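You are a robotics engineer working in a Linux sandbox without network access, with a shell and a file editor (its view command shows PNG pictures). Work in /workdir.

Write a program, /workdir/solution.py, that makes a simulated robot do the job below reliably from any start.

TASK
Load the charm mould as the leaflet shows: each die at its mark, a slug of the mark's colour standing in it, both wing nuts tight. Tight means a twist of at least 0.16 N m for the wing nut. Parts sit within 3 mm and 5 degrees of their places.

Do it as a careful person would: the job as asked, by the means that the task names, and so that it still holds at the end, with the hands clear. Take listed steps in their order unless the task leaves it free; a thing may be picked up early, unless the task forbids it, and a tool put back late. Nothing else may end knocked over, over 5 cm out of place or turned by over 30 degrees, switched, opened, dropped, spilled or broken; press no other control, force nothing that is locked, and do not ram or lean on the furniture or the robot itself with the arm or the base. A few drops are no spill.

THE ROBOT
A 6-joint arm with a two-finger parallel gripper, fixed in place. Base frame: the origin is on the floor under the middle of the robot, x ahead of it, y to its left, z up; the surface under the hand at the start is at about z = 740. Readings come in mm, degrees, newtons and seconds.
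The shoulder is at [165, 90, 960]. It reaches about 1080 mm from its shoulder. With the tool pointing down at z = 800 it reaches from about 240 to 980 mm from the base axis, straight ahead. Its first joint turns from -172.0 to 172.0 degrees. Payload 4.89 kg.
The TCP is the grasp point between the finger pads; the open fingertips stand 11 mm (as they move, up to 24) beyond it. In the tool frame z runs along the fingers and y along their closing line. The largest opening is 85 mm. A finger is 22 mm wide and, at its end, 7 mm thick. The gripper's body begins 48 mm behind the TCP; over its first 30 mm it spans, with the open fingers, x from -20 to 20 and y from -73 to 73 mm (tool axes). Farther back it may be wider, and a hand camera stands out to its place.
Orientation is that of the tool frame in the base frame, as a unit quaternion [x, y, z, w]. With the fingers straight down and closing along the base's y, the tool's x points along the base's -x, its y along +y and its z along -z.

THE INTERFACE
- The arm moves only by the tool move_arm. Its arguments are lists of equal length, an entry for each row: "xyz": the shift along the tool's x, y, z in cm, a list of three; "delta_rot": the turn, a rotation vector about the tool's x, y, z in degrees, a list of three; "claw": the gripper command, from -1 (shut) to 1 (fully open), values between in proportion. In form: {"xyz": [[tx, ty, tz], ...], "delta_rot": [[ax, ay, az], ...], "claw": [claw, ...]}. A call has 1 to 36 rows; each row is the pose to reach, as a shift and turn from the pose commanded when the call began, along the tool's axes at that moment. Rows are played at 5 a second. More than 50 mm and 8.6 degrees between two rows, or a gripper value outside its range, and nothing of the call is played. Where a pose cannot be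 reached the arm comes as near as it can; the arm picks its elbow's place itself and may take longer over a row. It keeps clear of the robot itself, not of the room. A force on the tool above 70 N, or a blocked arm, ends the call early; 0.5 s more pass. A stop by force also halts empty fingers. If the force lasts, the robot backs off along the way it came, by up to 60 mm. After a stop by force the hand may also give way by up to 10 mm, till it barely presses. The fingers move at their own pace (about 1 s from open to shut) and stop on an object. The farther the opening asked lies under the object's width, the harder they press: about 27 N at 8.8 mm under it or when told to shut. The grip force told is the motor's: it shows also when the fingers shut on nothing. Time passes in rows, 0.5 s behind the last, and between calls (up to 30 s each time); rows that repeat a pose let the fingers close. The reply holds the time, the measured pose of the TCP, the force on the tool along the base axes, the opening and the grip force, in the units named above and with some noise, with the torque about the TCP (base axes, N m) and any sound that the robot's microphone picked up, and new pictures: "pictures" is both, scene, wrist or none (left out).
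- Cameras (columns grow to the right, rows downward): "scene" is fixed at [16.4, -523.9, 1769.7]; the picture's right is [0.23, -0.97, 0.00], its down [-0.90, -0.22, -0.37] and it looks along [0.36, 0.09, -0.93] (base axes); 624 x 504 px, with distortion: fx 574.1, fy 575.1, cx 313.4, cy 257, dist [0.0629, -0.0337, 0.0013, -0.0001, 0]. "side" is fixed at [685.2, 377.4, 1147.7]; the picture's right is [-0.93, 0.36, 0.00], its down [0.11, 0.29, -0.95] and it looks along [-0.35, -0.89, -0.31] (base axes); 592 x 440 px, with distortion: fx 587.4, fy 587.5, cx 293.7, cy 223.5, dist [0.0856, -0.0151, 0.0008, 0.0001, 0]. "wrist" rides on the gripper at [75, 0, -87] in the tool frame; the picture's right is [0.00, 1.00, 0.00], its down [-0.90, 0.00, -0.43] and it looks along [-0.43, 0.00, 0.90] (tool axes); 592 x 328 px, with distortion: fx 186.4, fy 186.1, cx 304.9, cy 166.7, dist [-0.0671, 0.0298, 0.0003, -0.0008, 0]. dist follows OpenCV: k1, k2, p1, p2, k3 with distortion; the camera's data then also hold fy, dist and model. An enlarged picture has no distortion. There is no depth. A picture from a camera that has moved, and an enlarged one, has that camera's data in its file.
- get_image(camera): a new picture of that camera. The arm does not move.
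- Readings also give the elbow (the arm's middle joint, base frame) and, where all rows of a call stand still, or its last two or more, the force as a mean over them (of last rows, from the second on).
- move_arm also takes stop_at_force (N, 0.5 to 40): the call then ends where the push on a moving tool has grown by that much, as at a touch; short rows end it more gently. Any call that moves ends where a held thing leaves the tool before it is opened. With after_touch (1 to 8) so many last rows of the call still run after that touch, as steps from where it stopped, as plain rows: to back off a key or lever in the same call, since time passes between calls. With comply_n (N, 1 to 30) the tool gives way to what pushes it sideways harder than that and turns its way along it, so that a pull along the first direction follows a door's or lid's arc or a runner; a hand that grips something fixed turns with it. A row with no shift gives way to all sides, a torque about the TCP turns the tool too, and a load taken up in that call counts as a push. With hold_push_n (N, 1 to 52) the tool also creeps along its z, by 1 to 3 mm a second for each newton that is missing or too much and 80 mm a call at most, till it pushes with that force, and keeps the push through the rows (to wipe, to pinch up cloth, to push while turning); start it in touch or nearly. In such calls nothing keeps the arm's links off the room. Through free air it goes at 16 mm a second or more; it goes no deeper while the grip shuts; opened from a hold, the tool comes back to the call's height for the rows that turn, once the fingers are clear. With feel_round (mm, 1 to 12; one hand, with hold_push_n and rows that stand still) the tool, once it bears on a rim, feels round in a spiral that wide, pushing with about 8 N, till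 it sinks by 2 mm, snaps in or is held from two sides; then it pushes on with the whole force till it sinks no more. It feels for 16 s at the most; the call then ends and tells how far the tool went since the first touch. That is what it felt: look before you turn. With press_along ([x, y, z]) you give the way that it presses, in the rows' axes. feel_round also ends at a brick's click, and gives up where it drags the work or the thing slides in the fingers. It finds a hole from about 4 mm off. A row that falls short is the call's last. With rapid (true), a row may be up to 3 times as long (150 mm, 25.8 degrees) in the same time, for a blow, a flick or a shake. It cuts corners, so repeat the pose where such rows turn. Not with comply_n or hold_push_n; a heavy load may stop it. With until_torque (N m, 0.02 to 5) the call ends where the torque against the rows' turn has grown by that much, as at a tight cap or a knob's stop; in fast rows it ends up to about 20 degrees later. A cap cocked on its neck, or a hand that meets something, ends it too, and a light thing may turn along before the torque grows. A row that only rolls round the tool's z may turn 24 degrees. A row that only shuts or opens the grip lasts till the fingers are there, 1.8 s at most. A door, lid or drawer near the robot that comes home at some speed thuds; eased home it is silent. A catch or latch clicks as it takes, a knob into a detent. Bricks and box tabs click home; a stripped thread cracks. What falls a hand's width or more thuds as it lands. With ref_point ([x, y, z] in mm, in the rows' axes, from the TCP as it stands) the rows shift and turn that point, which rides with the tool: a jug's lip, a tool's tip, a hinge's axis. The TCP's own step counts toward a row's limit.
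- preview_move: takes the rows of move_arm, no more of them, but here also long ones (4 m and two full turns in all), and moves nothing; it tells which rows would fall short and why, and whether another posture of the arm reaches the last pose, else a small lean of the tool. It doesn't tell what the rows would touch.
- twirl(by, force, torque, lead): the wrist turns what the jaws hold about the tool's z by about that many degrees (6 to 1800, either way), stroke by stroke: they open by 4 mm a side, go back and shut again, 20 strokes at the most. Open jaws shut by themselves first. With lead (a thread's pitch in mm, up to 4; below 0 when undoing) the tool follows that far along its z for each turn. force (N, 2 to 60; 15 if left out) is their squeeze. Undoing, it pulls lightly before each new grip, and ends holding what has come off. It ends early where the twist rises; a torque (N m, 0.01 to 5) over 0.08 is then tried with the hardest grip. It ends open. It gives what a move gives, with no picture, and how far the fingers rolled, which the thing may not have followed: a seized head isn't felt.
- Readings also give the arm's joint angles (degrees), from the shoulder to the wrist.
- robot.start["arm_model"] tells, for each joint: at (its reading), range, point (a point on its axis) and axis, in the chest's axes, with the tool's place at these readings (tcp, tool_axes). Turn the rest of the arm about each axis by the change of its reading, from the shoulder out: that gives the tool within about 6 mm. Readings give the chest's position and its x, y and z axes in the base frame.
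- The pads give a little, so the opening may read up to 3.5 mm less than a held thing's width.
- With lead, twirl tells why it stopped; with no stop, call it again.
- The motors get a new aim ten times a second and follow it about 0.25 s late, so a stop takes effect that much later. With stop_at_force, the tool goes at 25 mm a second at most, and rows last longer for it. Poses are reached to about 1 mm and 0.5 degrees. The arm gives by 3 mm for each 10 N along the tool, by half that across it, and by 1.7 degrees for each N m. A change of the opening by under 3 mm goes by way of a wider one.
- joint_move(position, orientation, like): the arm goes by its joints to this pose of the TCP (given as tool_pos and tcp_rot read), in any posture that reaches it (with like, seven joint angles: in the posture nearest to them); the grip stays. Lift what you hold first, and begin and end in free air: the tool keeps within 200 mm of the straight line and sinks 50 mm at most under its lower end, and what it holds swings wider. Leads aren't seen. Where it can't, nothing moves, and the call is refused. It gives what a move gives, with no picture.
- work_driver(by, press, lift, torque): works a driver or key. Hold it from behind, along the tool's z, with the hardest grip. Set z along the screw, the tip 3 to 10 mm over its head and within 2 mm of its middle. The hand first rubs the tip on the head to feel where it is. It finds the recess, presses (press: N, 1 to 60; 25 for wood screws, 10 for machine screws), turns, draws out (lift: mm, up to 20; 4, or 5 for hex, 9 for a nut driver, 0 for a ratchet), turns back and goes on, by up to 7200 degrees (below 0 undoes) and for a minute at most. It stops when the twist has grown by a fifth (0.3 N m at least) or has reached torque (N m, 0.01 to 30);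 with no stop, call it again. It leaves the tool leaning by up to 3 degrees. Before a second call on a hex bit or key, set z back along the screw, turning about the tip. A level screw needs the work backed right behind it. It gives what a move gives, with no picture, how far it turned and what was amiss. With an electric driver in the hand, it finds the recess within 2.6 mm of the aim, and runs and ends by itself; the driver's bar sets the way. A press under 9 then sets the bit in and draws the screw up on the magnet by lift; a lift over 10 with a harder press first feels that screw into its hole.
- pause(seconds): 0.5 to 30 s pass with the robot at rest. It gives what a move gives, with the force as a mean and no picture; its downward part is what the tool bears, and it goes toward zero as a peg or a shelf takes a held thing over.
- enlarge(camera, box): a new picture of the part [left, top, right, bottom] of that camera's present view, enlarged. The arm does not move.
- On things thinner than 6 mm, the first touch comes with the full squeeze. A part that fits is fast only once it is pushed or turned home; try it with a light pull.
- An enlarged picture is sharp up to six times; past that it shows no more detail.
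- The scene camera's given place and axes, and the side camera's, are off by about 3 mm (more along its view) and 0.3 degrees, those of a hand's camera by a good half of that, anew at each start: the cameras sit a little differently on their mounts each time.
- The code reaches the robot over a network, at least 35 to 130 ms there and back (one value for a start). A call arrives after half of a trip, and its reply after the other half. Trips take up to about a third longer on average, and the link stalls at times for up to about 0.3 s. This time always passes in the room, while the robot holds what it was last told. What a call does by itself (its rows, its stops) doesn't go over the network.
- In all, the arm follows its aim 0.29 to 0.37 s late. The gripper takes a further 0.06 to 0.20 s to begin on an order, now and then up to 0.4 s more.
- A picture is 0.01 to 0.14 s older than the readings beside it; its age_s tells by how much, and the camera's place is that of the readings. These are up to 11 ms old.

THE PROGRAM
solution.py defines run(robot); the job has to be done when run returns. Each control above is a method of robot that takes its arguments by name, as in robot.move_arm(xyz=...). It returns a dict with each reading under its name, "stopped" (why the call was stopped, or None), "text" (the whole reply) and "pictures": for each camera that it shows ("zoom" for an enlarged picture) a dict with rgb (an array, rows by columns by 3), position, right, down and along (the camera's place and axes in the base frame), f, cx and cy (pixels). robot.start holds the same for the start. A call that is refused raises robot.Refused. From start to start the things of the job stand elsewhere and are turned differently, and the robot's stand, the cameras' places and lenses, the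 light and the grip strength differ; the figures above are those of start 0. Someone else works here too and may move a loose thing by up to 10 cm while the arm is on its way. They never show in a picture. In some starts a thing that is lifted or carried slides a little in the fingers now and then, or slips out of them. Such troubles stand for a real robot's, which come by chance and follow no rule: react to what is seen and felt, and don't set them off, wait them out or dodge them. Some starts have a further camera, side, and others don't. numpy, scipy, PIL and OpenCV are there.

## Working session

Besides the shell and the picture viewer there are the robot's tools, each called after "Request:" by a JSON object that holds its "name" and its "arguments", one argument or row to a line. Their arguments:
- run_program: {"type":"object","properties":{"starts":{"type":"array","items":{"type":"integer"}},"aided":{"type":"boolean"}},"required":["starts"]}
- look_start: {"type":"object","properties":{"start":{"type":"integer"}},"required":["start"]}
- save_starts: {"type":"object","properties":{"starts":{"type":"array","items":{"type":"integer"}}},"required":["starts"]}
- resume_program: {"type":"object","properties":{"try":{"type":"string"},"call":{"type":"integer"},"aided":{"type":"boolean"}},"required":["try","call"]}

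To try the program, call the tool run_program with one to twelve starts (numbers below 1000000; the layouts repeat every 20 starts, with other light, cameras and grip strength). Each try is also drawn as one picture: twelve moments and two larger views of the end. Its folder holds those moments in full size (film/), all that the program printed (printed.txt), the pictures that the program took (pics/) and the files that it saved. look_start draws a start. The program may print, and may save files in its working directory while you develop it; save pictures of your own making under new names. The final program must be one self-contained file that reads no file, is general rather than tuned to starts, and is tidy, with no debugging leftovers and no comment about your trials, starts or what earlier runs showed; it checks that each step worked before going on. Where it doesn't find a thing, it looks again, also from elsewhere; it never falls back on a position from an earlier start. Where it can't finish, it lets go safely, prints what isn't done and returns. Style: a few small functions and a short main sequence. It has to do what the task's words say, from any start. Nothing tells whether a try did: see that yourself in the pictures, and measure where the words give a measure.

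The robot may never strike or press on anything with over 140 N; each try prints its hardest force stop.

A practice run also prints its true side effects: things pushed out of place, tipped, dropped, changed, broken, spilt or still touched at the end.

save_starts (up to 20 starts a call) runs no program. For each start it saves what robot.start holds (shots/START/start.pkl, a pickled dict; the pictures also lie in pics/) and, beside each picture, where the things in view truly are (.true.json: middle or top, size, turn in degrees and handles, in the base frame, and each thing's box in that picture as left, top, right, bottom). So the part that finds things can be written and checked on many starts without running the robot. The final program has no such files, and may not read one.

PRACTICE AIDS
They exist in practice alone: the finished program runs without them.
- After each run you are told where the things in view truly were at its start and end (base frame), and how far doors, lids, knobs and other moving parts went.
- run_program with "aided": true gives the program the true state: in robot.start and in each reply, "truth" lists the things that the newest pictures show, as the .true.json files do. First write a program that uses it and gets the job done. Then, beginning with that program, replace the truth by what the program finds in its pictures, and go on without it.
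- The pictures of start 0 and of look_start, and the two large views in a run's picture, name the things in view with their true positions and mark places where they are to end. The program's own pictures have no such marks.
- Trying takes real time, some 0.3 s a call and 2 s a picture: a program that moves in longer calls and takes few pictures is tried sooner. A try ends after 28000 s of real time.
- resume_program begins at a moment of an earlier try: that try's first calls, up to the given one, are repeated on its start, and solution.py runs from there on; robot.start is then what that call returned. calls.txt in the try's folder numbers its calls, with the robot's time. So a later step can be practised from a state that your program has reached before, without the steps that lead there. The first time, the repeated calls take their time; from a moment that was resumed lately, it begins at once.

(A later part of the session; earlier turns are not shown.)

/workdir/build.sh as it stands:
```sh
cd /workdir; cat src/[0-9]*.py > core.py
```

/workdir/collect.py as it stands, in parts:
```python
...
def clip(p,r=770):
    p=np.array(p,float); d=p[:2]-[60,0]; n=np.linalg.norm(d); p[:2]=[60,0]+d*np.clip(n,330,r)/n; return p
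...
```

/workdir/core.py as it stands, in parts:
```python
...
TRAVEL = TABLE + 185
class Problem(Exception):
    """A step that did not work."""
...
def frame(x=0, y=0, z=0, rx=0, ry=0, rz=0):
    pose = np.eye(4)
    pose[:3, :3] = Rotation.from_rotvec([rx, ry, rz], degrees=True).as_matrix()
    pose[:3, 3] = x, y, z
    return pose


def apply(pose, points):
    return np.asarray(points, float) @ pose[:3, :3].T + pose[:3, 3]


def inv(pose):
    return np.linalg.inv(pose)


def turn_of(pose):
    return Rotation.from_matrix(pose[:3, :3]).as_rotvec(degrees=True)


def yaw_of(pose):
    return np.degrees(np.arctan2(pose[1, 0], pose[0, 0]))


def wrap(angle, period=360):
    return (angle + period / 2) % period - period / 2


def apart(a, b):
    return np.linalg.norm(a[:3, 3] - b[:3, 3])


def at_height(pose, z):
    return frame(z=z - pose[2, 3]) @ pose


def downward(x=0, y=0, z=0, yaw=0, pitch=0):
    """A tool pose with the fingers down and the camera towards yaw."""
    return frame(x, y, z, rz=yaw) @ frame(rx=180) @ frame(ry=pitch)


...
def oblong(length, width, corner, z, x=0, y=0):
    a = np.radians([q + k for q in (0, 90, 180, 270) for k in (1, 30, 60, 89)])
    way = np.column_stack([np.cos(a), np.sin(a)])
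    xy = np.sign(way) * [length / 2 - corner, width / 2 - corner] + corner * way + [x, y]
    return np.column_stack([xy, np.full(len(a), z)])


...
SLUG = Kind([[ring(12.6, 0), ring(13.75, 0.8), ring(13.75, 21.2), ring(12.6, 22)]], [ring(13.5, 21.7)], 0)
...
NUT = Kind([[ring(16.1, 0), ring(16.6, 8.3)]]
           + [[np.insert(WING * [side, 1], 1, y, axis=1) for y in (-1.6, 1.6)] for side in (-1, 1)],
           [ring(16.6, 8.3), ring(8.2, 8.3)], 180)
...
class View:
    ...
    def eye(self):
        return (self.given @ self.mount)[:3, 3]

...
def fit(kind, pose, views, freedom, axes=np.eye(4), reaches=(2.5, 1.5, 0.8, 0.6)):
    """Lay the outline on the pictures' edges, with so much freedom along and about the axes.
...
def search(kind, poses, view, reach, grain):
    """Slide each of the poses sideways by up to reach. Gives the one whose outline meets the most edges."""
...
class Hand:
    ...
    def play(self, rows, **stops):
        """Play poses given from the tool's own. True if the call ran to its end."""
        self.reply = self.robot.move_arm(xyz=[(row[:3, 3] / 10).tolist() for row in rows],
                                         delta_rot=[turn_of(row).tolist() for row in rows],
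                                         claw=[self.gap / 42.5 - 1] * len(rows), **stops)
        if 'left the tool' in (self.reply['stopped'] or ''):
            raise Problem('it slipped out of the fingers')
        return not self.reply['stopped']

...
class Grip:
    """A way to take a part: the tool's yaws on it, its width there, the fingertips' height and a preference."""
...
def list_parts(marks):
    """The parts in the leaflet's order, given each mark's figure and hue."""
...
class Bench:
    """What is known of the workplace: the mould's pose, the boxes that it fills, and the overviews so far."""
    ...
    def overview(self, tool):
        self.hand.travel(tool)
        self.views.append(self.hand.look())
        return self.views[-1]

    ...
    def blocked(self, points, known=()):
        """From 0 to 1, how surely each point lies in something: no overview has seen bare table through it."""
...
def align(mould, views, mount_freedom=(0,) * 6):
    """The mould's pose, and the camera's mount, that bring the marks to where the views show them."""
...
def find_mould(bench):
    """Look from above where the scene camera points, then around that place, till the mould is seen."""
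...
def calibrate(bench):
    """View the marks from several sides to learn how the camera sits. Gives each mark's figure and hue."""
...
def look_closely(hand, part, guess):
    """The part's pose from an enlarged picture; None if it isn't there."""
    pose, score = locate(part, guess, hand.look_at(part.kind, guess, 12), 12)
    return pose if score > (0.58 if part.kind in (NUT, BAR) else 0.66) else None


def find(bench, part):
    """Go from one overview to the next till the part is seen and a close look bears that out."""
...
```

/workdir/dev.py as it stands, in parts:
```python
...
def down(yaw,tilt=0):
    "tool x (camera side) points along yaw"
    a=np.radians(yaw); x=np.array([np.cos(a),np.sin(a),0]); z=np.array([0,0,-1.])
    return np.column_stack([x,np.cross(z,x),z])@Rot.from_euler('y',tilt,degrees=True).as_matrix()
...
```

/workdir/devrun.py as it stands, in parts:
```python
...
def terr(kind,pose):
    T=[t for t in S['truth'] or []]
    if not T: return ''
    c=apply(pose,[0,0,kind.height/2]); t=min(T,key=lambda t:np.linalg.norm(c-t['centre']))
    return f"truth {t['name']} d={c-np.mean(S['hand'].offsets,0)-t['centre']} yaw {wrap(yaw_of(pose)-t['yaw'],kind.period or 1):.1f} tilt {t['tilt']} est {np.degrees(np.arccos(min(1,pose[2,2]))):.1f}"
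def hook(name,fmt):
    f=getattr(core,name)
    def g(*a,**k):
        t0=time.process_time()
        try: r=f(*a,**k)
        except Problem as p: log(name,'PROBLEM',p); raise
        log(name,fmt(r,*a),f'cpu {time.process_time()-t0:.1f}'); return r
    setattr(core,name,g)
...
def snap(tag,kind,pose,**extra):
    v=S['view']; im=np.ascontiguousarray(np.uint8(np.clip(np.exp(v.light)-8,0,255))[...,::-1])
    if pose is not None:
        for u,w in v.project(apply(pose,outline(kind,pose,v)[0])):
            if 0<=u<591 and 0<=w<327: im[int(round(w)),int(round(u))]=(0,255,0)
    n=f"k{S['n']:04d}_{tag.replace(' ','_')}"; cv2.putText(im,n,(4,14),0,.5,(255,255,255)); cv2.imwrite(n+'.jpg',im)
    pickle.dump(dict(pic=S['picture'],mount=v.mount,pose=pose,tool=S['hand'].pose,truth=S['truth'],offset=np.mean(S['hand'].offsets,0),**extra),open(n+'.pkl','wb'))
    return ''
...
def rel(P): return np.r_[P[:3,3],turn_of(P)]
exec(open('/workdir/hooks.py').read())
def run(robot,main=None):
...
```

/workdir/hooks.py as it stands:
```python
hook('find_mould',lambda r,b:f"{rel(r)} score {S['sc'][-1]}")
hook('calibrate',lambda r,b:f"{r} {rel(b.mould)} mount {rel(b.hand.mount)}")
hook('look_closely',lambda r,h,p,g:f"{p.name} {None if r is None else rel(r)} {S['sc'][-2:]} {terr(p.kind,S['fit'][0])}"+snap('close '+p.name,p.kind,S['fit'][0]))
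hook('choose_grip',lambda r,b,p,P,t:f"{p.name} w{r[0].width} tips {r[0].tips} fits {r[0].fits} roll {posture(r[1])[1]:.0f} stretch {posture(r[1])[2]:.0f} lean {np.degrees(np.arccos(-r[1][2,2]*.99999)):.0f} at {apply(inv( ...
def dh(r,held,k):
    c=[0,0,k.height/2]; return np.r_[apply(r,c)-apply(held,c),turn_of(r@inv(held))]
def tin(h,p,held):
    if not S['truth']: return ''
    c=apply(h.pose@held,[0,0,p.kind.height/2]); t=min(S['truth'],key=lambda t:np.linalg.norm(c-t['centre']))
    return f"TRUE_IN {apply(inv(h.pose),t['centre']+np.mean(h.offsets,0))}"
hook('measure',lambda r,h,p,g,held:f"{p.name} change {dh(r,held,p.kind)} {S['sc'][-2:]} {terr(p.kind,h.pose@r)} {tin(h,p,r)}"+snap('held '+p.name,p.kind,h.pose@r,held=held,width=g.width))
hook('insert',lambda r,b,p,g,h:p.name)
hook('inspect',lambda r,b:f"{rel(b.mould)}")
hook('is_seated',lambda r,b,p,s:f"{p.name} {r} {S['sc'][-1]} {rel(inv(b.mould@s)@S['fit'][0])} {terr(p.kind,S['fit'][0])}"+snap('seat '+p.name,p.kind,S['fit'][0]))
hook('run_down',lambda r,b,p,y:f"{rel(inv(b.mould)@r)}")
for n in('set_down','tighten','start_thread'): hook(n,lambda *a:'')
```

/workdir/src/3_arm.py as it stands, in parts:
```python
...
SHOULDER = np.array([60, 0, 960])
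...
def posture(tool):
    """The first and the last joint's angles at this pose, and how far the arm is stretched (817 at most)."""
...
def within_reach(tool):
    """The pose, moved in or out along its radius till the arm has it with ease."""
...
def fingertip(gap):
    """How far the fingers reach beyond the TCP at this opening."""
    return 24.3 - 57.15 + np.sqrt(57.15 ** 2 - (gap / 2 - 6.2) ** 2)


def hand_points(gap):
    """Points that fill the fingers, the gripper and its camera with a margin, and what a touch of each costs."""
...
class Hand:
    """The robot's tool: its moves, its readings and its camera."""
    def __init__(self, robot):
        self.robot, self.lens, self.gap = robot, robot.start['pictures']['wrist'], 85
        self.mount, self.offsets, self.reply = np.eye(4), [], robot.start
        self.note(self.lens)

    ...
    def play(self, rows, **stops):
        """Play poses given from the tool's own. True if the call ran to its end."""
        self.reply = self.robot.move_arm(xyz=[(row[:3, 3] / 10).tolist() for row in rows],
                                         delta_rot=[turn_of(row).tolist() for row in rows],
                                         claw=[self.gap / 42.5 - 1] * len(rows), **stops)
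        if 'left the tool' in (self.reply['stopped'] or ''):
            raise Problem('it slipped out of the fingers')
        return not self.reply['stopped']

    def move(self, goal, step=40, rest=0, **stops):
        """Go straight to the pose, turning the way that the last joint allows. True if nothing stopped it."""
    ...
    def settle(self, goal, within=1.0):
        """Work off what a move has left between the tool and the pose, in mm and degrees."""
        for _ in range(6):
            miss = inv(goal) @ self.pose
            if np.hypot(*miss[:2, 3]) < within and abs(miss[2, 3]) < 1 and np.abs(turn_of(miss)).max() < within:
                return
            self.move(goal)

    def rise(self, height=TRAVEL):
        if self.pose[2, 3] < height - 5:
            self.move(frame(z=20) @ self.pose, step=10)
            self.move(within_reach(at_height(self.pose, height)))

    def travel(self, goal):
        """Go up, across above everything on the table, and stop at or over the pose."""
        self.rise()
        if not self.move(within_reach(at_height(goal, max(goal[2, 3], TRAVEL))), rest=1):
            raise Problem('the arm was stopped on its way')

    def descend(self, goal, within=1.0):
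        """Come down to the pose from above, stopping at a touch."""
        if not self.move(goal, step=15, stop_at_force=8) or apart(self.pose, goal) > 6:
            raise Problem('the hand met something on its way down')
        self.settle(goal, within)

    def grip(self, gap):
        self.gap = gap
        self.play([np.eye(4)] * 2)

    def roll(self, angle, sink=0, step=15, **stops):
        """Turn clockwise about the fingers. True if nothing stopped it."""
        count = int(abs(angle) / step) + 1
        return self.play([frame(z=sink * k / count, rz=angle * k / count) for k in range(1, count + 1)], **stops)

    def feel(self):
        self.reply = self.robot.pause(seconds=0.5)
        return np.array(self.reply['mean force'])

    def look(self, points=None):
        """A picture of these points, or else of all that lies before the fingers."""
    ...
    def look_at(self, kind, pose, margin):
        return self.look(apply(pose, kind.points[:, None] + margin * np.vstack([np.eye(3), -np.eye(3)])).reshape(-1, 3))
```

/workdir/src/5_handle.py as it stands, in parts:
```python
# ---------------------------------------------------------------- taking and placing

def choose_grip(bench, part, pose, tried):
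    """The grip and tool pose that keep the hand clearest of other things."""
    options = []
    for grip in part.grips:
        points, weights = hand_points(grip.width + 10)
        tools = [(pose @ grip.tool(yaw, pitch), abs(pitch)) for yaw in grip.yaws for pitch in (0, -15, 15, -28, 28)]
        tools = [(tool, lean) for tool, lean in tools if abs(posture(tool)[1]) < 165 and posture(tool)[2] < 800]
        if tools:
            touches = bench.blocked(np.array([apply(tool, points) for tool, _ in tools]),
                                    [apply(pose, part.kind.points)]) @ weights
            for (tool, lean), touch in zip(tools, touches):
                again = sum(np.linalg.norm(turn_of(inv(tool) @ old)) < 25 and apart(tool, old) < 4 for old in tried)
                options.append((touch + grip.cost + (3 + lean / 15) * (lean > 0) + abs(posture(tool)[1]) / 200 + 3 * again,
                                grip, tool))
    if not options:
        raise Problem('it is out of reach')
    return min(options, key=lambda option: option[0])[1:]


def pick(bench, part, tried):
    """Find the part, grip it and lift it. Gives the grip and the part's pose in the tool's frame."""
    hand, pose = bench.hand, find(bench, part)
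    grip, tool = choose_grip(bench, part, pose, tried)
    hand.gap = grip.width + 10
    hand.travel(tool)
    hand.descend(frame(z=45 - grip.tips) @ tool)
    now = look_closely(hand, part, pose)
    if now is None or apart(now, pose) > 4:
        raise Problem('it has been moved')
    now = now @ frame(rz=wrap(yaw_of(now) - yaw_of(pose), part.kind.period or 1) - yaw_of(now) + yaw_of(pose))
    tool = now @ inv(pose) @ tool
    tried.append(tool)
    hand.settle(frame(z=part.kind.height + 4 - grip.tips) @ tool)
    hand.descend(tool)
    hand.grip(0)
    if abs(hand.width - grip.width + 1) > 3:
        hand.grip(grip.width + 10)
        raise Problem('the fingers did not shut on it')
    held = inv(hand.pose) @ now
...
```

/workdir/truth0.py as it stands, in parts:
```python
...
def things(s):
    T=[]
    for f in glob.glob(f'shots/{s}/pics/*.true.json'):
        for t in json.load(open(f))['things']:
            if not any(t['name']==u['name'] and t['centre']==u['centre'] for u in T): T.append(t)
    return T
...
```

```bash
cd /workdir && sed -n '/\[447\]/,/\[458\]/p;/\[562\] is/,$p' runs/014_start4/log.txt | sed 's/move_arm/mv/; s/  */ /g' | cut -c1-150 | awk 'NR<42 || NR>68'
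```

```text
 [447] mv 3 {} t753.7 [610.4, -4.4, 872.3] j6 -80.2 F[0.3, 0.3, -0.6] T[-0.02, 0.04, -0.02] g50.2 
 [448] mv 2 {} t755.6 [610.7, -4.6, 872.4] j6 -80.1 F[0.8, -0.6, 0.03] T[-0.03, -0.04, 0.0] g3.7 
 [449] mv 23 {'until_torque': 0.1} t760.9 [610.8, -3.6, 872.0] j6 100.1 F[3.0, -0.1, -0.3] T[0.12, -0.08, 0.04] g3.7 
 [450] mv 2 {} t762.8 [610.1, -4.2, 871.9] j6 99.7 F[0.6, 0.16, -0.25] T[0.02, -0.02, 0.01] g50.3 
 [451] mv 20 {} t767.5 [610.8, -4.7, 872.2] j6 -56.0 F[0.2, 0.6, 0.2] T[-0.01, 0.02, 0.0] g50.3 
 [452] mv 3 {} t768.8 [610.9, -5.4, 872.2] j6 -79.8 F[-0.3, 0.4, -0.4] T[0.01, 0.03, -0.02] g50.3 
 [453] mv 1 {} t769.7 [610.2, -3.4, 871.1] j6 -79.5 F[-0.7, 0.2, -0.2] T[0.0, 0.0, 0.01] g50.3 
 [454] mv 1 {} t770.6 [611.1, -4.9, 872.4] j6 -79.9 F[-0.7, -0.2, 0.5] T[0.0, -0.03, -0.03] g50.3 
 [455] mv 2 {} t772.5 [610.7, -4.8, 872.3] j6 -79.9 F[-1.12, 0.45, 0.86] T[0.06, -0.01, -0.01] g3.7 
 [456] mv 23 {'until_torque': 0.1} t776.9 [611.0, -3.8, 871.7] j6 57.5 F[0.5, 0.0, -0.5] T[0.0, -0.01, -0.11] g3.7 stopped in row 20: the torque grew 
 [457] mv 2 {} t778.6 [611.1, -3.9, 871.8] j6 56.7 F[-0.1, 0.1, 0.0] T[0.0, -0.01, 0.02] g50.3 
[457] run_down [-100. 7. 95.56 0. 0. 17.77] cpu 0.4
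 [458] mv 3 {} t779.9 [611.7, -4.7, 891.3] j6 56.6 F[0.4, -0.1, 0.1] T[0.03, 0.01, -0.03] g50.3 
[562] is_seated wing nut 2 True 0.73 [0.43 0.62 0. 0. 0. 0.12] truth wing nut d=[ 0.86 -0.18 -0.71] yaw 0.1 tilt 0 est 0.0 cpu 0.1
 [563] mv 15 {} t1019.2 [610.5, -3.9, 926.0] j6 -122.6 F[0.5, 0.1, 0.4] T[0.02, 0.0, 0.0] g49.7 
 [564] mv 3 {'stop_at_force': 8} t1021.5 [611.0, -5.0, 885.6] j6 -122.4 F[0.7, -0.1, -0.2] T[-0.01, 0.01, -0.01] g49.7 
 [565] mv 1 {} t1022.4 [610.1, -4.9, 870.8] j6 -122.5 F[-0.3, -0.1, 0.3] T[0.03, 0.02, 0.01] g49.7 
 [566] mv 2 {} t1024.3 [611.0, -4.7, 870.9] j6 -122.3 F[1.29, 0.71, -0.03] T[0.03, -0.04, 0.03] g3.7 
 [567] pause 0 {'seconds': 0.5} t1025.4 [611.0, -4.7, 870.9] j6 -122.3 F[2.36, 1.24, -0.06] T[0.0, -0.05, 0.01] g3.7 
 [568] pause 0 {'seconds': 0.5} t1026.4 [611.0, -4.7, 870.9] j6 -122.3 F[2.41, 0.91, -0.01] T[0.05, -0.05, 0.0] g3.7 
 [569] pause 0 {'seconds': 0.5} t1027.5 [611.0, -4.7, 870.9] j6 -122.3 F[2.13, 1.02, 0.3] T[0.03, -0.03, -0.02] g3.7 
 [570] mv 1 {} t1028.4 [610.9, -4.7, 870.9] j6 -114.7 F[3.9, 2.9, 0.0] T[0.04, -0.01, 0.22] g3.7 
 [571] pause 0 {'seconds': 0.5} t1029.5 [610.9, -4.7, 870.9] j6 -114.6 F[3.53, 2.84, -0.08] T[0.0, -0.08, 0.23] g3.7 
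 [572] pause 0 {'seconds': 0.5} t1030.5 [610.9, -4.7, 870.9] j6 -114.6 F[3.51, 2.54, 0.2] T[0.01, -0.09, 0.21] g3.7 
 [573] pause 0 {'seconds': 0.5} t1031.6 [610.9, -4.8, 870.9] j6 -114.6 F[3.25, 2.67, -0.05] T[0.04, -0.07, 0.24] g3.7 
 [574] mv 1 {} t1032.5 [610.9, -4.7, 870.9] j6 -111.9 F[3.9, -0.7, -0.5] T[0.01, -0.03, 0.26] g3.7 
 [575] pause 0 {'seconds': 0.5} t1033.5 [610.9, -4.7, 870.9] j6 -111.8 F[3.11, -0.32, -0.08] T[0.01, -0.04, 0.27] g3.7 
 [576] pause 0 {'seconds': 0.5} t1034.6 [610.9, -4.7, 870.9] j6 -111.8 F[3.13, 0.07, 0.2] T[0.0, -0.03, 0.24] g3.7 
 [577] pause 0 {'seconds': 0.5} t1035.6 [610.9, -4.7, 870.9] j6 -111.8 F[2.86, -0.28, 0.18] T[-0.01, -0.06, 0.26] g3.7 
 [578] mv 1 {} t1036.5 [611.0, -4.7, 870.8] j6 -109.9 F[1.5, -0.7, 0.2] T[0.0, -0.03, 0.29] g3.7 
 [579] pause 0 {'seconds': 0.5} t1037.6 [611.1, -4.7, 870.8] j6 -109.9 F[0.62, -0.24, 0.01] T[-0.03, -0.03, 0.29] g3.7 
 [580] pause 0 {'seconds': 0.5} t1038.7 [611.1, -4.7, 870.8] j6 -109.9 F[0.72, 0.11, 0.02] T[0.01, 0.01, 0.24] g3.7 
 [581] pause 0 {'seconds': 0.5} t1039.7 [611.1, -4.7, 870.8] j6 -109.9 F[0.55, 0.03, 0.0] T[-0.01, 0.02, 0.29] g3.7 
 [582] mv 1 {} t1041.5 [611.0, -4.7, 870.9] j6 -108.3 F[-0.5, 0.5, -3.5] T[-0.04, 0.01, 0.3] g3.7 
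 [583] pause 0 {'seconds': 0.5} t1042.6 [611.0, -4.7, 870.9] j6 -108.3 F[-0.07, -0.11, -3.53] T[-0.03, -0.02, 0.31] g3.7 
 [584] pause 0 {'seconds': 0.5} t1043.6 [611.0, -4.7, 870.9] j6 -108.3 F[-0.07, -0.37, -3.68] T[-0.07, -0.03, 0.31] g3.7 
 [585] pause 0 {'seconds': 0.5} t1044.6 [611.0, -4.7, 870.9] j6 -108.3 F[-0.36, -0.1, -3.87] T[-0.03, -0.01, 0.31] g3.7 
 [586] mv 2 {} t1047.2 [610.1, -4.7, 871.6] j6 -108.0 F[0.04, -0.07, -0.5] T[0.03, -0.03, 0.0] g50.5 
[586] tighten cpu 0.1
 [587] mv 3 {} t1048.5 [611.1, -5.6, 890.9] j6 -108.1 F[-0.3, 0.4, -0.1] T[-0.02, -0.02, -0.01] g50.8 
 [588] mv 1 {} t1049.5 [612.4, -5.1, 925.9] j6 -108.0 F[0.1, -0.3, 0.4] T[0.01, 0.01, 0.0] g50.8 
 [616] pause 0 {'seconds': 0.5} t1080.8 [611.1, -204.2, 871.3] j6 -124.2 F[-0.11, -0.22, 0.2] T[-0.04, -0.01, 0.32] g3.6 
 [617] mv 1 {} t1082.5 [611.2, -204.2, 871.3] j6 -122.6 F[2.4, -2.4, -5.6] T[0.0, -0.19, 0.28] g4.0 
 [618] pause 0 {'seconds': 0.5} t1083.6 [611.1, -204.2, 871.4] j6 -122.6 F[0.5, -3.32, -3.04] T[0.03, -0.18, 0.28] g4.0 
 [619] pause 0 {'seconds': 0.5} t1084.6 [611.2, -204.1, 871.4] j6 -122.5 F[0.39, -3.25, -3.24] T[-0.11, 0.03, 0.28] g4.0 
 [620] pause 0 {'seconds': 0.5} t1085.7 [611.2, -204.1, 871.4] j6 -122.5 F[0.18, -3.05, -3.11] T[-0.08, 0.11, 0.28] g4.0 
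 [621] mv 1 {} t1086.6 [611.2, -204.1, 871.4] j6 -121.6 F[-0.4, -3.5, -3.0] T[-0.01, -0.08, 0.47] g4.0 
 [622] pause 0 {'seconds': 0.5} t1087.7 [611.2, -204.1, 871.4] j6 -121.5 F[0.3, -3.36, -3.13] T[-0.09, 0.02, 0.45] g4.0 
 [623] pause 0 {'seconds': 0.5} t1088.7 [611.2, -204.1, 871.5] j6 -121.5 F[0.18, -3.24, -3.43] T[-0.02, -0.14, 0.5] g4.0 
 [624] pause 0 {'seconds': 0.5} t1089.8 [611.2, -204.0, 871.5] j6 -121.5 F[0.12, -2.94, -3.35] T[-0.06, 0.15, 0.48] g4.0 
 [625] mv 2 {} t1092.8 [611.5, -203.9, 870.7] j6 -120.7 F[-0.15, 0.06, 0.06] T[0.01, -0.01, 0.01] g50.1 
[625] tighten cpu 0.1
 [626] mv 3 {} t1094.1 [611.1, -203.9, 891.8] j6 -120.7 F[-0.1, 0.8, -0.1] T[-0.01, -0.03, 0.0] g50.1 
 [627] mv 1 {} t1095.0 [610.4, -203.1, 926.8] j6 -120.9 F[-0.1, 0.3, -0.1] T[0.01, 0.02, 0.05] g50.1 
[627] end real 784 cpu 56
```

```bash
cd /workdir; ls -l --time-style=full-iso runs/014_start*/log.txt; tail -1 runs/014_start25/log.txt; grep -v '^    ' runs/014_start25/log.txt | grep 'measure\|seated\|run_down' | sed 's/cpu.*//; s/  */ /g; s/truth [a-z ]* d=/d=/' | cut -c1-200; grep 'feel_round\|stopped in' runs/014_start25/log.txt | cut -c1-170
```

```text
-rw-r--r-- 1 agent agent 68887 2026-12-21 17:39:57.835454808 +0000 runs/014_start25/log.txt
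-rw-r--r-- 1 agent agent 73102 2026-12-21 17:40:46.239456476 +0000 runs/014_start4/log.txt
[588] end real 735 cpu 48
[47] measure flower die change [-0.75 0.17 0.13 -0.03 0.43 -0.06] [0.92, 0.92] d=[ 0.6 -0.06 -0.21] yaw 0.2 tilt 0 est 0.5 TRUE_IN [-0.26 0.18 26.4 ] 
[50] measure flower die change [-0.09 0.01 0.12 -0.04 -0.35 0.03] [0.91, 0.91] d=[ 0.46 0.34 -0.42] yaw 0.0 tilt 1 est 0.6 TRUE_IN [-0.56 0.41 26.31] 
[60] is_seated flower die True 0.8 [ 0.28 -0.23 0. 0. 0. 0.05] d=[0.02 0.45 0.2 ] yaw 0.0 tilt 0 est 0.0 
[95] measure star die change [ 0.15 0.54 0.13 0.05 0.6 -0.02] [0.93, 0.93] d=[-0.05 0.9 0.01] yaw 0.3 tilt 0 est 0.5 TRUE_IN [ 1.06 0.1 19.7 ] 
[100] measure star die change [ 0.29 0.13 0.36 -0.01 -0.76 0.04] [0.91, 0.91] d=[ 0.13 0.19 -0.16] yaw -0.1 tilt 1 est 1.2 TRUE_IN [ 0.27 -0.02 19.9 ] 
[113] is_seated star die True 0.88 [-0.31 -0.14 0. 0. 0. 0.05] d=[-0.08 0.06 0.23] yaw -0.0 tilt 0 est 0.0 
[128] measure heart die change [-0.55 0.41 0.13 0.01 0.28 -0.16] [0.91, 0.91] d=[0.8 0.91 0.09] yaw -0.3 tilt 0 est 0.3 TRUE_IN [ 0.02 0.35 20.4 ] 
[132] measure heart die change [ 1.27 0.29 2.32 -0.02 0.21 -0.11] [0.64, 0.92] d=[ 0.27 -0.08 0.17] yaw 0.1 tilt 0 est 0.2 TRUE_IN [ 0.2 0.03 22.8 ] 
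[145] is_seated heart die True 0.83 [-0.05 -0.14 0. 0. 0. -0.39] d=[-0.23 0.73 0.2 ] yaw -0.4 tilt 0 est 0.0 
[162] measure slug for the flower change [-0.13 0.31 -0.53 0. -1.33 -0. ] [0.82, 0.81] d=[-0.5 0.54 0.24] yaw 0.0 tilt 0 est 1.3 TRUE_IN [-0.38 -0.11 22.3 ] 
[166] measure slug for the flower change [-0.53 -0.19 0.12 0.05 1.05 0. ] [0.77, 0.78] d=[0.55 0.17 0.42] yaw -0.4 tilt 1 est 0.8 TRUE_IN [-0.05 0.47 22.61] 
[176] is_seated slug for the flower True 0.73 [-0.03 -0.26 0. 0. 0. 0. ] d=[-0.09 0.83 0.2 ] yaw -0.0 tilt 0 est 0.0 
[194] measure slug for the star change [ 0.11 0.65 0.06 0.01 -1.62 0. ] [0.82, 0.82] d=[-0.43 0.31 -0.35] yaw 0.0 tilt 0 est 1.5 TRUE_IN [-0.33 -0.13 21.9 ] 
[198] measure slug for the star change [ 0.07 -0.04 0.56 0.06 1.24 -0. ] [0.8, 0.76] d=[-0.18 0.32 -0.79] yaw -0.1 tilt 2 est 1.2 TRUE_IN [-0.05 0.21 22.01] 
[208] is_seated slug for the star True 0.81 [-0.72 0.03 0. 0. 0. -0. ] d=[0.19 0.39 0.21] yaw -0.0 tilt 0 est 0.0 
[224] measure slug for the heart change [-0.15 -0.08 -0.63 0.04 -1.81 0. ] [0.8, 0.8] d=[-0.51 0.44 0.54] yaw 0.0 tilt 0 est 1.8 TRUE_IN [-0.08 -0.06 22.1 ] 
[227] measure slug for the heart change [0.53 0.1 0.05 0.04 0.69 0.01] [0.79, 0.82] d=[0.43 0.6 0.23] yaw -0.1 tilt 2 est 0.6 TRUE_IN [ 0.45 -0.09 21.82] 
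[243] is_seated slug for the heart True 0.78 [ 0.22 -0.39 0. 0. 0. 0. ] d=[-0.44 0.35 0.22] yaw -0.0 tilt 0 est 0.0 
[257] measure press bar change [ 0.67 0.08 0.7 0.02 -0.38 -0.04] [0.65, 0.65] d=[-0.39 -0.16 -0.78] yaw -0.1 tilt 0 est 0.5 TRUE_IN [-5.16 -0.47 18.92] 
[261] measure press bar change [ 0.62 0.36 -0.27 0.01 0.06 0.11] [0.63, 0.48] d=[ 0.45 0.8 -0.84] yaw -0.2 tilt 0 est 0.1 TRUE_IN [-5.15 -0.17 18.59] 
[272] is_seated press bar True 0.62 [-0.06 -0.19 0. 0. 0. 0.19] d=[-0.22 0.81 0.21] yaw 0.2 tilt 0 est 0.0 
[284] measure spring 1 change [-0.47 0.76 0.71 0.07 0.34 -0.01] [0.83, 0.75] d=[ 0.58 -0.63 -0.4 ] yaw 0.0 tilt 0 est 0.7 TRUE_IN [ 0.36 -0.04 19. ] 
[287] measure spring 1 change [-0.13 0.12 0.13 0.08 -0.14 -0.01] [0.83, 0.83] d=[-0.22 1.04 -0.92] yaw 0.2 tilt 0 est 0.1 TRUE_IN [ 0.44 -0.38 18.59] 
[303] is_seated spring 1 True 0.8 [ 0.73 0.11 0. 0. 0. -0. ] d=[ 0.31 -0.02 0.71] yaw -0.0 tilt 0 est 0.0 
[322] measure spring 2 change [-0.73 0.49 0.48 0.01 0.36 0.01] [0.88, 0.88] d=[ 0.13 -0.33 -0.65] yaw -0.0 tilt 0 est 0.4 TRUE_IN [-0.52 0.21 19.2 ] 
[325] measure spring 2 change [-0.92 -0.11 0.97 -0.07 -1.32 0. ] [0.9, 0.8] d=[-0.18 -1.37 -1.21] yaw 0.1 tilt 0 est 1.1 TRUE_IN [-0.36 0.06 19.6 ] 
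[339] is_seated spring 2 True 0.79 [-0.08 0.43 0. 0. 0. -0. ] d=[-0.47 0.74 0.72] yaw -0.0 tilt 0 est 0.0 
[353] measure wing nut 1 change [-0.19 -0.06 -0.63 -0.04 -0.65 0.12] [0.77, 0.77] d=[ 0.18 -0.05 -0.05] yaw -0.3 tilt 0 est 0.6 TRUE_IN [ 0.59 0.04 17.8 ] 
[358] measure wing nut 1 change [ 0.55 -0.09 -0.63 -0.03 -0.12 0.08] [0.82, 0.82] d=[ 0.31 -0.31 0.79] yaw -0.4 tilt 1 est 0.4 TRUE_IN [ 1.32 0.4 18.01] 
[424] run_down [-100. 7. 95.56 0. 0. 18.75] 
[429] is_seated wing nut 1 True 0.77 [-0.35 0.66 0. 0. 0. -0.25] d=[ 0.97 0.72 -0.54] yaw 0.4 tilt 0 est 0.0 
[444] measure wing nut 2 change [ 0.3 -0.47 -1.59 0.03 -0.87 -0.08] [0.8, 0.8] d=[ 0.3 -0.26 0.89] yaw 0.3 tilt 0 est 0.5 TRUE_IN [ 0.3 0.17 18.3 ] 
[448] measure wing nut 2 change [ 0.53 0.34 0.43 0.03 -0.17 -0.12] [0.82, 0.81] d=[-0.27 -0.26 1.07] yaw 0.0 tilt 1 est 0.4 TRUE_IN [ 0.2 0.59 18.9 ] 
[514] run_down [100. 7. 95.56 0. 0. 17.9 ] 
[519] is_seated wing nut 2 True 0.76 [ 0.51 0.56 0. 0. 0. -0.04] d=[ 0.89 0.13 -0.54] yaw -0.2 tilt 0 est 0.0 
    [53] move_arm 4 {'stop_at_force': 6} t80.2 [609.5, 150.2, 791.6] j6 -88.5 F[-0.3, -0.5, -3.0] T[0.0, 0.0, 0.0] g42.0 stopped in row 4: the force on the tool changed b
    [80] move_arm 3 {} t125.9 [465.2, 144.6, 791.7] j6 81.4 F[-1.0, 0.3, 0.8] T[0.0, 0.04, 0.02] g0.1 stopped in row 3: the held thing left the tool; the commanded pose i
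    [138] move_arm 4 {'stop_at_force': 6} t224.7 [609.8, 39.3, 788.0] j6 80.5 F[0.9, 0.8, -2.8] T[-0.02, 0.03, 0.02] g42.1 stopped in row 4: the force on the tool changed
    [169] move_arm 5 {'stop_at_force': 6} t271.8 [610.8, 151.7, 803.6] j6 -87.9 F[0.2, 0.2, 0.0] T[0.01, 0.01, 0.0] g13.9 stopped in row 5: the force on the tool changed 
    [201] move_arm 5 {'stop_at_force': 6} t319.4 [610.5, 95.2, 803.3] j6 85.5 F[-0.2, -0.3, -0.3] T[0.0, 0.01, 0.0] g13.5 stopped in row 5: the force on the tool changed 
    [236] move_arm 4 {'stop_at_force': 6} t369.4 [610.0, 38.0, 803.3] j6 79.4 F[-0.4, 0.3, 0.5] T[0.0, -0.02, 0.0] g14.1 stopped in row 4: the force on the tool changed b
    [329] move_arm 14 {'stop_at_force': 6} t515.8 [609.9, -2.6, 875.5] j6 74.9 F[-0.3, -0.6, -0.1] T[-0.03, -0.01, -0.01] g19.9 stopped in row 4: the force on the tool ch
    [331] move_arm 2 {'hold_push_n': 8, 'feel_round': 3} t523.3 [609.9, -5.0, 841.2] j6 74.6 F[-0.45, 0.03, 4.04] T[0.01, 0.05, 0.01] g19.9 stopped in row 2: it sank and 
    [362] move_arm 3 {'stop_at_force': 6} t568.7 [611.5, 195.4, 871.0] j6 6.5 F[-0.2, -0.4, 0.1] T[0.03, -0.04, 0.0] g38.4 stopped in row 3: the force on the tool changed
    [365] move_arm 5 {'stop_at_force': 4} t574.9 [610.4, 194.8, 868.2] j6 126.3 F[0.4, 0.2, -1.3] T[0.0, -0.04, -0.04] g38.4 stopped in row 3: the force on the tool chang
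    [423] move_arm 23 {'until_torque': 0.1} t751.0 [610.2, 195.8, 871.4] j6 77.6 F[0.2, 1.0, 0.2] T[0.04, 0.02, -0.13] g3.6 stopped in row 22: the torque grew by the amou
    [452] move_arm 3 {'stop_at_force': 6} t791.0 [610.4, -4.2, 871.7] j6 -13.6 F[0.3, 0.6, 1.7] T[0.03, -0.01, -0.02] g38.5 stopped in row 3: the force on the tool change
    [455] move_arm 5 {'stop_at_force': 4} t797.7 [610.9, -4.4, 871.2] j6 106.2 F[-0.7, -0.2, -0.4] T[0.03, -0.02, -0.05] g38.5 stopped in row 5: the force on the tool cha
    [513] move_arm 23 {'until_torque': 0.1} t970.7 [610.6, -4.6, 871.6] j6 57.5 F[0.1, -0.3, 0.5] T[0.02, -0.02, -0.18] g3.5 stopped in row 20: the torque grew by the amo
```

```bash
cd /workdir && python3 - <<'E'
def sub(f,a,b):
    s=open(f).read(); assert s.count(a)==1,(f,a,s.count(a)); open(f,'w').write(s.replace(a,b))
A='src/3_arm.py'; H='src/5_handle.py'
sub(A,"self.mount, self.offsets, self.reply = np.eye(4), [], robot.start","self.mount, self.offsets, self.reply, self.load = np.eye(4), [], robot.start, None")
sub(A,'''        if 'left the tool' in (self.reply['stopped'] or ''):
            raise''','''        if self.load and self.width < self.load.grip.width - 3.5:
            self.load = None
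            raise''')
sub(A,'''    def grip(self, gap):
        self.gap = gap
        self.play([np.eye(4)] * 2)
''','''    def grip(self, gap):
        self.gap, self.load = gap, None
        self.play([np.eye(4)] * 2)

    def press(self, force, **search):
        """Sink straight down till the hand pushes with that force."""
        self.play([np.eye(4)] * 2, hold_push_n=force, press_along=(-self.pose[2, :3]).tolist(), **search)
''')
sub(A,'''        if not self.move(within_reach(at_height(goal, max(goal[2, 3], TRAVEL))), rest=1):''',
'''        if not self.move(within_reach(at_height(goal, max(goal[2, 3], TRAVEL))), step=20 if self.load else 40, rest=1):''')
open(H,'w').write('''# ---------------------------------------------------------------- taking and placing

class Load:
    """The part in the fingers, its grip, and its pose in the tool's frame."""

    def __init__(self, part, grip, pose):
        self.part, self.grip, self.pose = part, grip, pose

    def tool(self, place):
        """The tool's pose that puts the part at that place, with the fingers across the mould where that is free."""
        period = self.part.kind.period
        yaws = np.arange(0, 360, period or 180) + (0 if period else yaw_of(place) - yaw_of(place @ inv(self.pose)))
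        return min((place @ frame(rz=yaw) @ inv(self.pose) for yaw in yaws), key=lambda tool: abs(posture(tool)[1]))


def choose_grip(bench, part, pose, tried):
    """The grip and tool pose that keep the hand clearest of other things."""
    options = []
    for grip in part.grips:
        points, weights = hand_points(grip.width + 10)
        tools = [(pose @ grip.tool(yaw, pitch), abs(pitch)) for yaw in grip.yaws for pitch in (0, -15, 15, -28, 28)]
        tools = [(tool, lean) for tool, lean in tools if abs(posture(tool)[1]) < 165 and posture(tool)[2] < 800]
        if tools:
            touches = bench.blocked(np.array([apply(tool, points) for tool, _ in tools]),
                                    [apply(pose, part.kind.points)]) @ weights
            for (tool, lean), touch in zip(tools, touches):
                again = sum(np.linalg.norm(turn_of(inv(tool) @ old)) < 25 and apart(tool, old) < 4 for old in tried)
                options.append((touch + grip.cost + (3 + lean / 15) * (lean > 0) + abs(posture(tool)[1]) / 200 + 3 * again,
                                grip, tool))
    if not options:
        raise Problem('it is out of reach')
    return min(options, key=lambda option: option[0])[1:]


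def pick(bench, part, pose, tried):
    """Grip the part that was seen at this pose, and lift it."""
    hand = bench.hand
    grip, tool = choose_grip(bench, part, pose, tried)
    hand.gap = grip.width + 10
    hand.travel(tool)
    hand.descend(frame(z=45 - grip.tips) @ tool, 2)
    now = look_closely(hand, part, pose)
    if now is None or apart(now, pose) > 4:
        raise Problem('it has been moved')
    now = now @ frame(rz=wrap(yaw_of(now) - yaw_of(pose), part.kind.period or 1) - yaw_of(now) + yaw_of(pose))
    tool = now @ inv(pose) @ tool
    tried.append(tool)
    hand.settle(frame(z=part.kind.height + 4 - grip.tips) @ tool)
    hand.descend(tool)
    hand.grip(0)
    if abs(hand.width - grip.width + 1) > 3:
        hand.grip(grip.width + 10)
        raise Problem('the fingers did not shut on it')
    hand.load = Load(part, grip, inv(hand.pose) @ now)
    hand.rise()
    measure(hand)


def measure(hand):
    """See how the part now sits in the fingers."""
    load, tool = hand.load, hand.pose
    kind, pivot = load.part.kind, frame(z=fingertip(load.grip.width) - 6)
    view = hand.look_at(kind, tool @ load.pose, 8)
    poses = [tool @ pivot @ frame(ry=pitch) @ inv(pivot) @ load.pose for pitch in (0, -6, 6, -12, 12, -20, 20, -30, 30)]
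    guesses = [poses[0], search(kind, poses, view, 10, max(0.5, kind.radius / 100))]
    fits = [fit(kind, guess, [view], [0.3 if kind is SLUG else 1, 0.4, 2, 0.3, 3, 0.5], tool) for guess in guesses]
    load.pose = inv(tool) @ max(fits, key=lambda f: f[1])[0]


def set_down(bench):
    """Stand the held part on a free piece of table, where it can be gripped afresh."""
    hand, load = bench.hand, bench.hand.load
    spots = [bench.mould @ frame(x, y) for x in range(-200, 201, 25) for y in (-115, -140, -165)]
    spots = [spot for spot in spots if 350 < np.linalg.norm(spot[:2, 3] - SHOULDER[:2]) < 800]
    room = np.array([(x, y, 5) for x in np.linspace(-1, 1, 41) * (load.part.kind.radius + 35) for y in np.linspace(-55, 55, 23)])
    crowding = bench.blocked(np.array([apply(spot, room) for spot in spots])).sum(axis=1)
    tool = load.tool(spots[np.argmin(crowding + [apart(spot, bench.mould) / 100 for spot in spots])])
    hand.travel(tool)
    hand.descend(frame(z=12) @ tool, 3)
    hand.move(frame(z=-8) @ tool, step=1.5, stop_at_force=3)
    hand.grip(load.grip.width + 10)
    hand.rise()


def insert(bench):
    """Bring the held part over its seat and let it down. True if it rests there."""
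    hand, load = bench.hand, bench.hand.load
    seat, depth = bench.mould @ load.part.seat, load.part.entry - load.part.seat[2, 3]
    hand.travel(load.tool(seat))
    hand.descend(frame(z=depth + 16) @ load.tool(seat), 2)
    measure(hand)
    hand.descend(frame(z=depth + 4) @ load.tool(seat), 0.5)
    for _ in range(4):
        hand.move(at_height(hand.pose, load.tool(seat)[2, 3] + 1), step=3, stop_at_force=6)
        hand.press(4)
        if abs((hand.pose @ load.pose - seat)[2, 3]) > 2.5:
            measure(hand)
        left = (hand.pose @ load.pose - seat)[2, 3]
        if left < 2.5:
            return True
        if abs(left - depth) < 3:
            hand.press(8, feel_round=3)
        else:
            hand.move(frame(*0.15 * hand.feel()[:2], 1) @ hand.pose)
    return False


def inspect(bench):
    """Look at the mould from the front and note where it now lies."""
    hand = bench.hand
    hand.travel(bench.mould @ downward(0, -40, 185, -90))
    view = hand.look(apply(bench.mould, oblong(240, 80, 1, 20)))
    bench.mould = align(bench.mould, [view])


def is_seated(bench, part, seat):
    pose = bench.mould @ seat
    found, score = fit(part.kind, pose, [bench.hand.look_at(part.kind, pose, 10)], [1.5, 1.5, 0, 0, 0, bool(part.kind.period)])
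    return score > 0.45 and apart(found, pose) < 2.5


# ---------------------------------------------------------------- the wing nuts

PITCH = 1.25


def start_thread(hand):
    """Turn the nut that rests on its stud, then pull lightly. True if the thread holds it."""
    hand.roll(120, step=8, hold_push_n=3)
    resting = hand.pose
    for _ in range(6):
        hand.move(frame(z=1.5) @ hand.pose)
        if hand.feel()[2] < -4:
            return True
        if hand.pose[2, 3] > resting[2, 3] + 5:
            break
    return False


def take_wings(bench, nut):
    """Shut the fingers flat on the wings of the nut, with the wrist wound back."""
    hand = bench.hand
    tool = min((nut @ Grip((), 4, 11.5).tool(yaw, 0) for yaw in (0, 180)), key=lambda t: abs(posture(t)[1] + 75))
    if apart(hand.pose, tool) > 20:
        hand.travel(tool)
        hand.descend(frame(z=15) @ tool, 2)
    hand.move(tool)
    hand.settle(tool)
    hand.grip(0)
    if not 1.5 < hand.width < 6.5:
        hand.grip(50)
        raise Problem('the fingers did not shut on its wings')


def run_down(bench, nut):
    """Spin the nut down in half turns till it bears. Gives its pose."""
    hand = bench.hand
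    for _ in range(16):
        take_wings(bench, nut)
        before = posture(hand.pose)[1]
        free = hand.roll(100 - before, sink=PITCH * (100 - before) / 360, step=8, until_torque=0.1)
        turned = posture(hand.pose)[1] - before
        nut = frame(z=-PITCH * turned / 360) @ nut @ frame(rz=-turned)
        hand.grip(50)
        if not free and nut[2, 3] < bench.mould[2, 3] + 97:
            return nut
    raise Problem('it does not come down on its spring')


def tighten(bench, nut):
    """Turn the nut on in small steps till the wrist feels it tight."""
    hand = bench.hand
    take_wings(bench, nut)
    for _ in range(50):
        twists = []
        for _ in range(3):
            hand.feel()
            twists.append(hand.reply['wrist_torque'][2])
        if np.mean(twists) > 0.28:
            hand.grip(50)
            return
        hand.roll(np.clip((0.3 - np.mean(twists)) * 40, 1.5, 8))
    raise Problem('it does not get tight')


# ---------------------------------------------------------------- the job

def install(bench, part):
    """Put the part in its seat, beginning anew where a step fails. Gives its pose on the mould."""
    hand, tried = bench.hand, []
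    for _ in range(8):
        try:
            pick(bench, part, find(bench, part), tried)
            grip = hand.load.grip
            if not grip.fits or hand.load.pose[2, 2] > -np.cos(np.radians(10)):
                set_down(bench)
                continue
            if not any(insert(bench) and (part.kind is not NUT or start_thread(hand)) for _ in range(3)):
                raise Problem('it does not go home')
            seat = part.seat
            if part.kind is NUT:
                nut = frame(*apply(bench.mould, seat[:3, 3]) - [0, 0, PITCH / 3], rz=yaw_of(hand.pose) + 90)
                hand.grip(50)
                seat = inv(bench.mould) @ run_down(bench, nut)
            else:
                hand.grip(grip.width + 8)
            inspect(bench)
            if is_seated(bench, part, seat):
                points = apply(seat, part.kind.points)
                bench.boxes.append(np.array([points.min(axis=0) - 2, points.max(axis=0) + 2]))
                return seat
            raise Problem('it is not in its seat')
        except Problem as problem:
            print(f'{part.name}: {problem}')
            if hand.load:
                set_down(bench)
            if 'not found' in str(problem):
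                break
    raise Problem(f'the {part.name} could not be fitted')


def run(robot):
    bench = Bench(Hand(robot))
    try:
        bench.mould = find_mould(bench)
        parts = list_parts(calibrate(bench))
        for x, y in bench.stations[::-1][:3]:
            bench.overview(bench.mould @ downward(x, y, 290, -90))
        seats = [install(bench, part) for part in parts]
        for seat in seats[-2:]:
            tighten(bench, bench.mould @ seat)
        print('The mould is loaded.')
    except Problem as problem:
        print(f'Not done: {problem}')
    bench.hand.rise()
''')
open('hooks.py','w').write('''hook('find_mould',lambda r,b:f"{rel(r)} score {S['sc'][-1]}")
hook('calibrate',lambda r,b:f"{[(a,round(float(h))) for a,h in r]} {rel(b.mould)} mount {rel(b.hand.mount)}")
hook('look_closely',lambda r,h,p,g,*a:f"{p.name} {None if r is None else rel(r)} {S['sc'][-2:]} {terr(p.kind,S['fit'][0] if r is None else r)}"+snap('close '+p.name,p.kind,S['fit'][0] if r is None else r))
hook('choose_grip',lambda r,b,p,P,t:f"{p.name} w{r[0].width} tips {r[0].tips} fits {r[0].fits} roll {posture(r[1])[1]:.0f} stretch {posture(r[1])[2]:.0f} lean {np.degrees(np.arccos(-r[1][2,2]*.99999)):.0f} at {apply(inv(b.mould),P[:3,3]).round()}")
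def dh(r,held,k):
    c=[0,0,k.height/2]; return np.r_[apply(r,c)-apply(held,c),turn_of(r@inv(held))[1]].round(1)
def tin(h,p,held):
    if not S['truth']: return ''
    c=apply(h.pose@held,[0,0,p.kind.height/2]); t=min(S['truth'],key=lambda t:np.linalg.norm(c-t['centre']))
    return f"TRUE_IN {apply(inv(h.pose),t['centre']+np.mean(h.offsets,0)).round(1)}"
_m=core.measure
def m2(h):
    held=h.load.pose; _m(h); L=h.load; p=L.part
    log('measure',f"{p.name} change {dh(L.pose,held,p.kind)} {S['sc'][-2:]} {terr(p.kind,h.pose@L.pose)} {tin(h,p,L.pose)}"+snap('held '+p.name,p.kind,h.pose@L.pose,held=held,width=L.grip.width))
core.measure=m2
hook('insert',lambda r,b:r)
hook('inspect',lambda r,b:f"{rel(b.mould)}")
hook('is_seated',lambda r,b,p,s:f"{p.name} {r} {S['sc'][-1]} {rel(inv(b.mould@s)@S['fit'][0])} {terr(p.kind,S['fit'][0])}"+snap('seat '+p.name,p.kind,S['fit'][0]))
hook('run_down',lambda r,b,n:f"{rel(inv(b.mould)@r)}")
for n in('set_down','tighten','start_thread','pick'): hook(n,lambda r,*a:r)
''')
E
sh build.sh; python3 -c "import core"
cat > rep.py <<'E'
"compact report of run folders"
import sys,re,glob
import numpy as np
for d in sys.argv[1:]:
    L=open(d+'/log.txt').read().splitlines(); print('==',d,L[-1][:60]); last=None; prev={}; grip=None
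    for i,l in enumerate(L):
        s=re.sub(r' +',' ',re.sub(r'cpu [\d.]+$','',l)).replace('move_arm','mv')
        if l.startswith(' '):
            if 'left the tool' in l or re.search('thud|crack|click',l):
                print('  SLIP',s[:120]); print('     after',re.sub(' +',' ',[x for x in L[:i] if x.startswith(' ')][-1])[:90])
            elif 'feel_round' in l: print('  feel',re.sub(r"\{.*\}",'',s)[:150])
            continue
        if 'PROBLEM' in l or 'False' in l or 'set_down' in l or ('look_closely' in l and 'None' in l): print('  ',s[:200])
        elif 'choose_grip' in l and ('lean 0' not in l or re.search('tips 1[45]',l)): print('  ',s[:200])
        elif 'measure' in l:
            ch=np.array(re.search(r'change \[(.*?)\]',l)[1].split(),float); m=re.search(r'd=\[(.*?)\]',l)
            e=np.array(m[1].split(),float) if m else np.zeros(3)
            if np.abs(ch[:3]).max()>1.8 or abs(ch[3])>3 or np.abs(e).max()>1.7: print('  ',s[:200])
E
```

```text
(no output)
```

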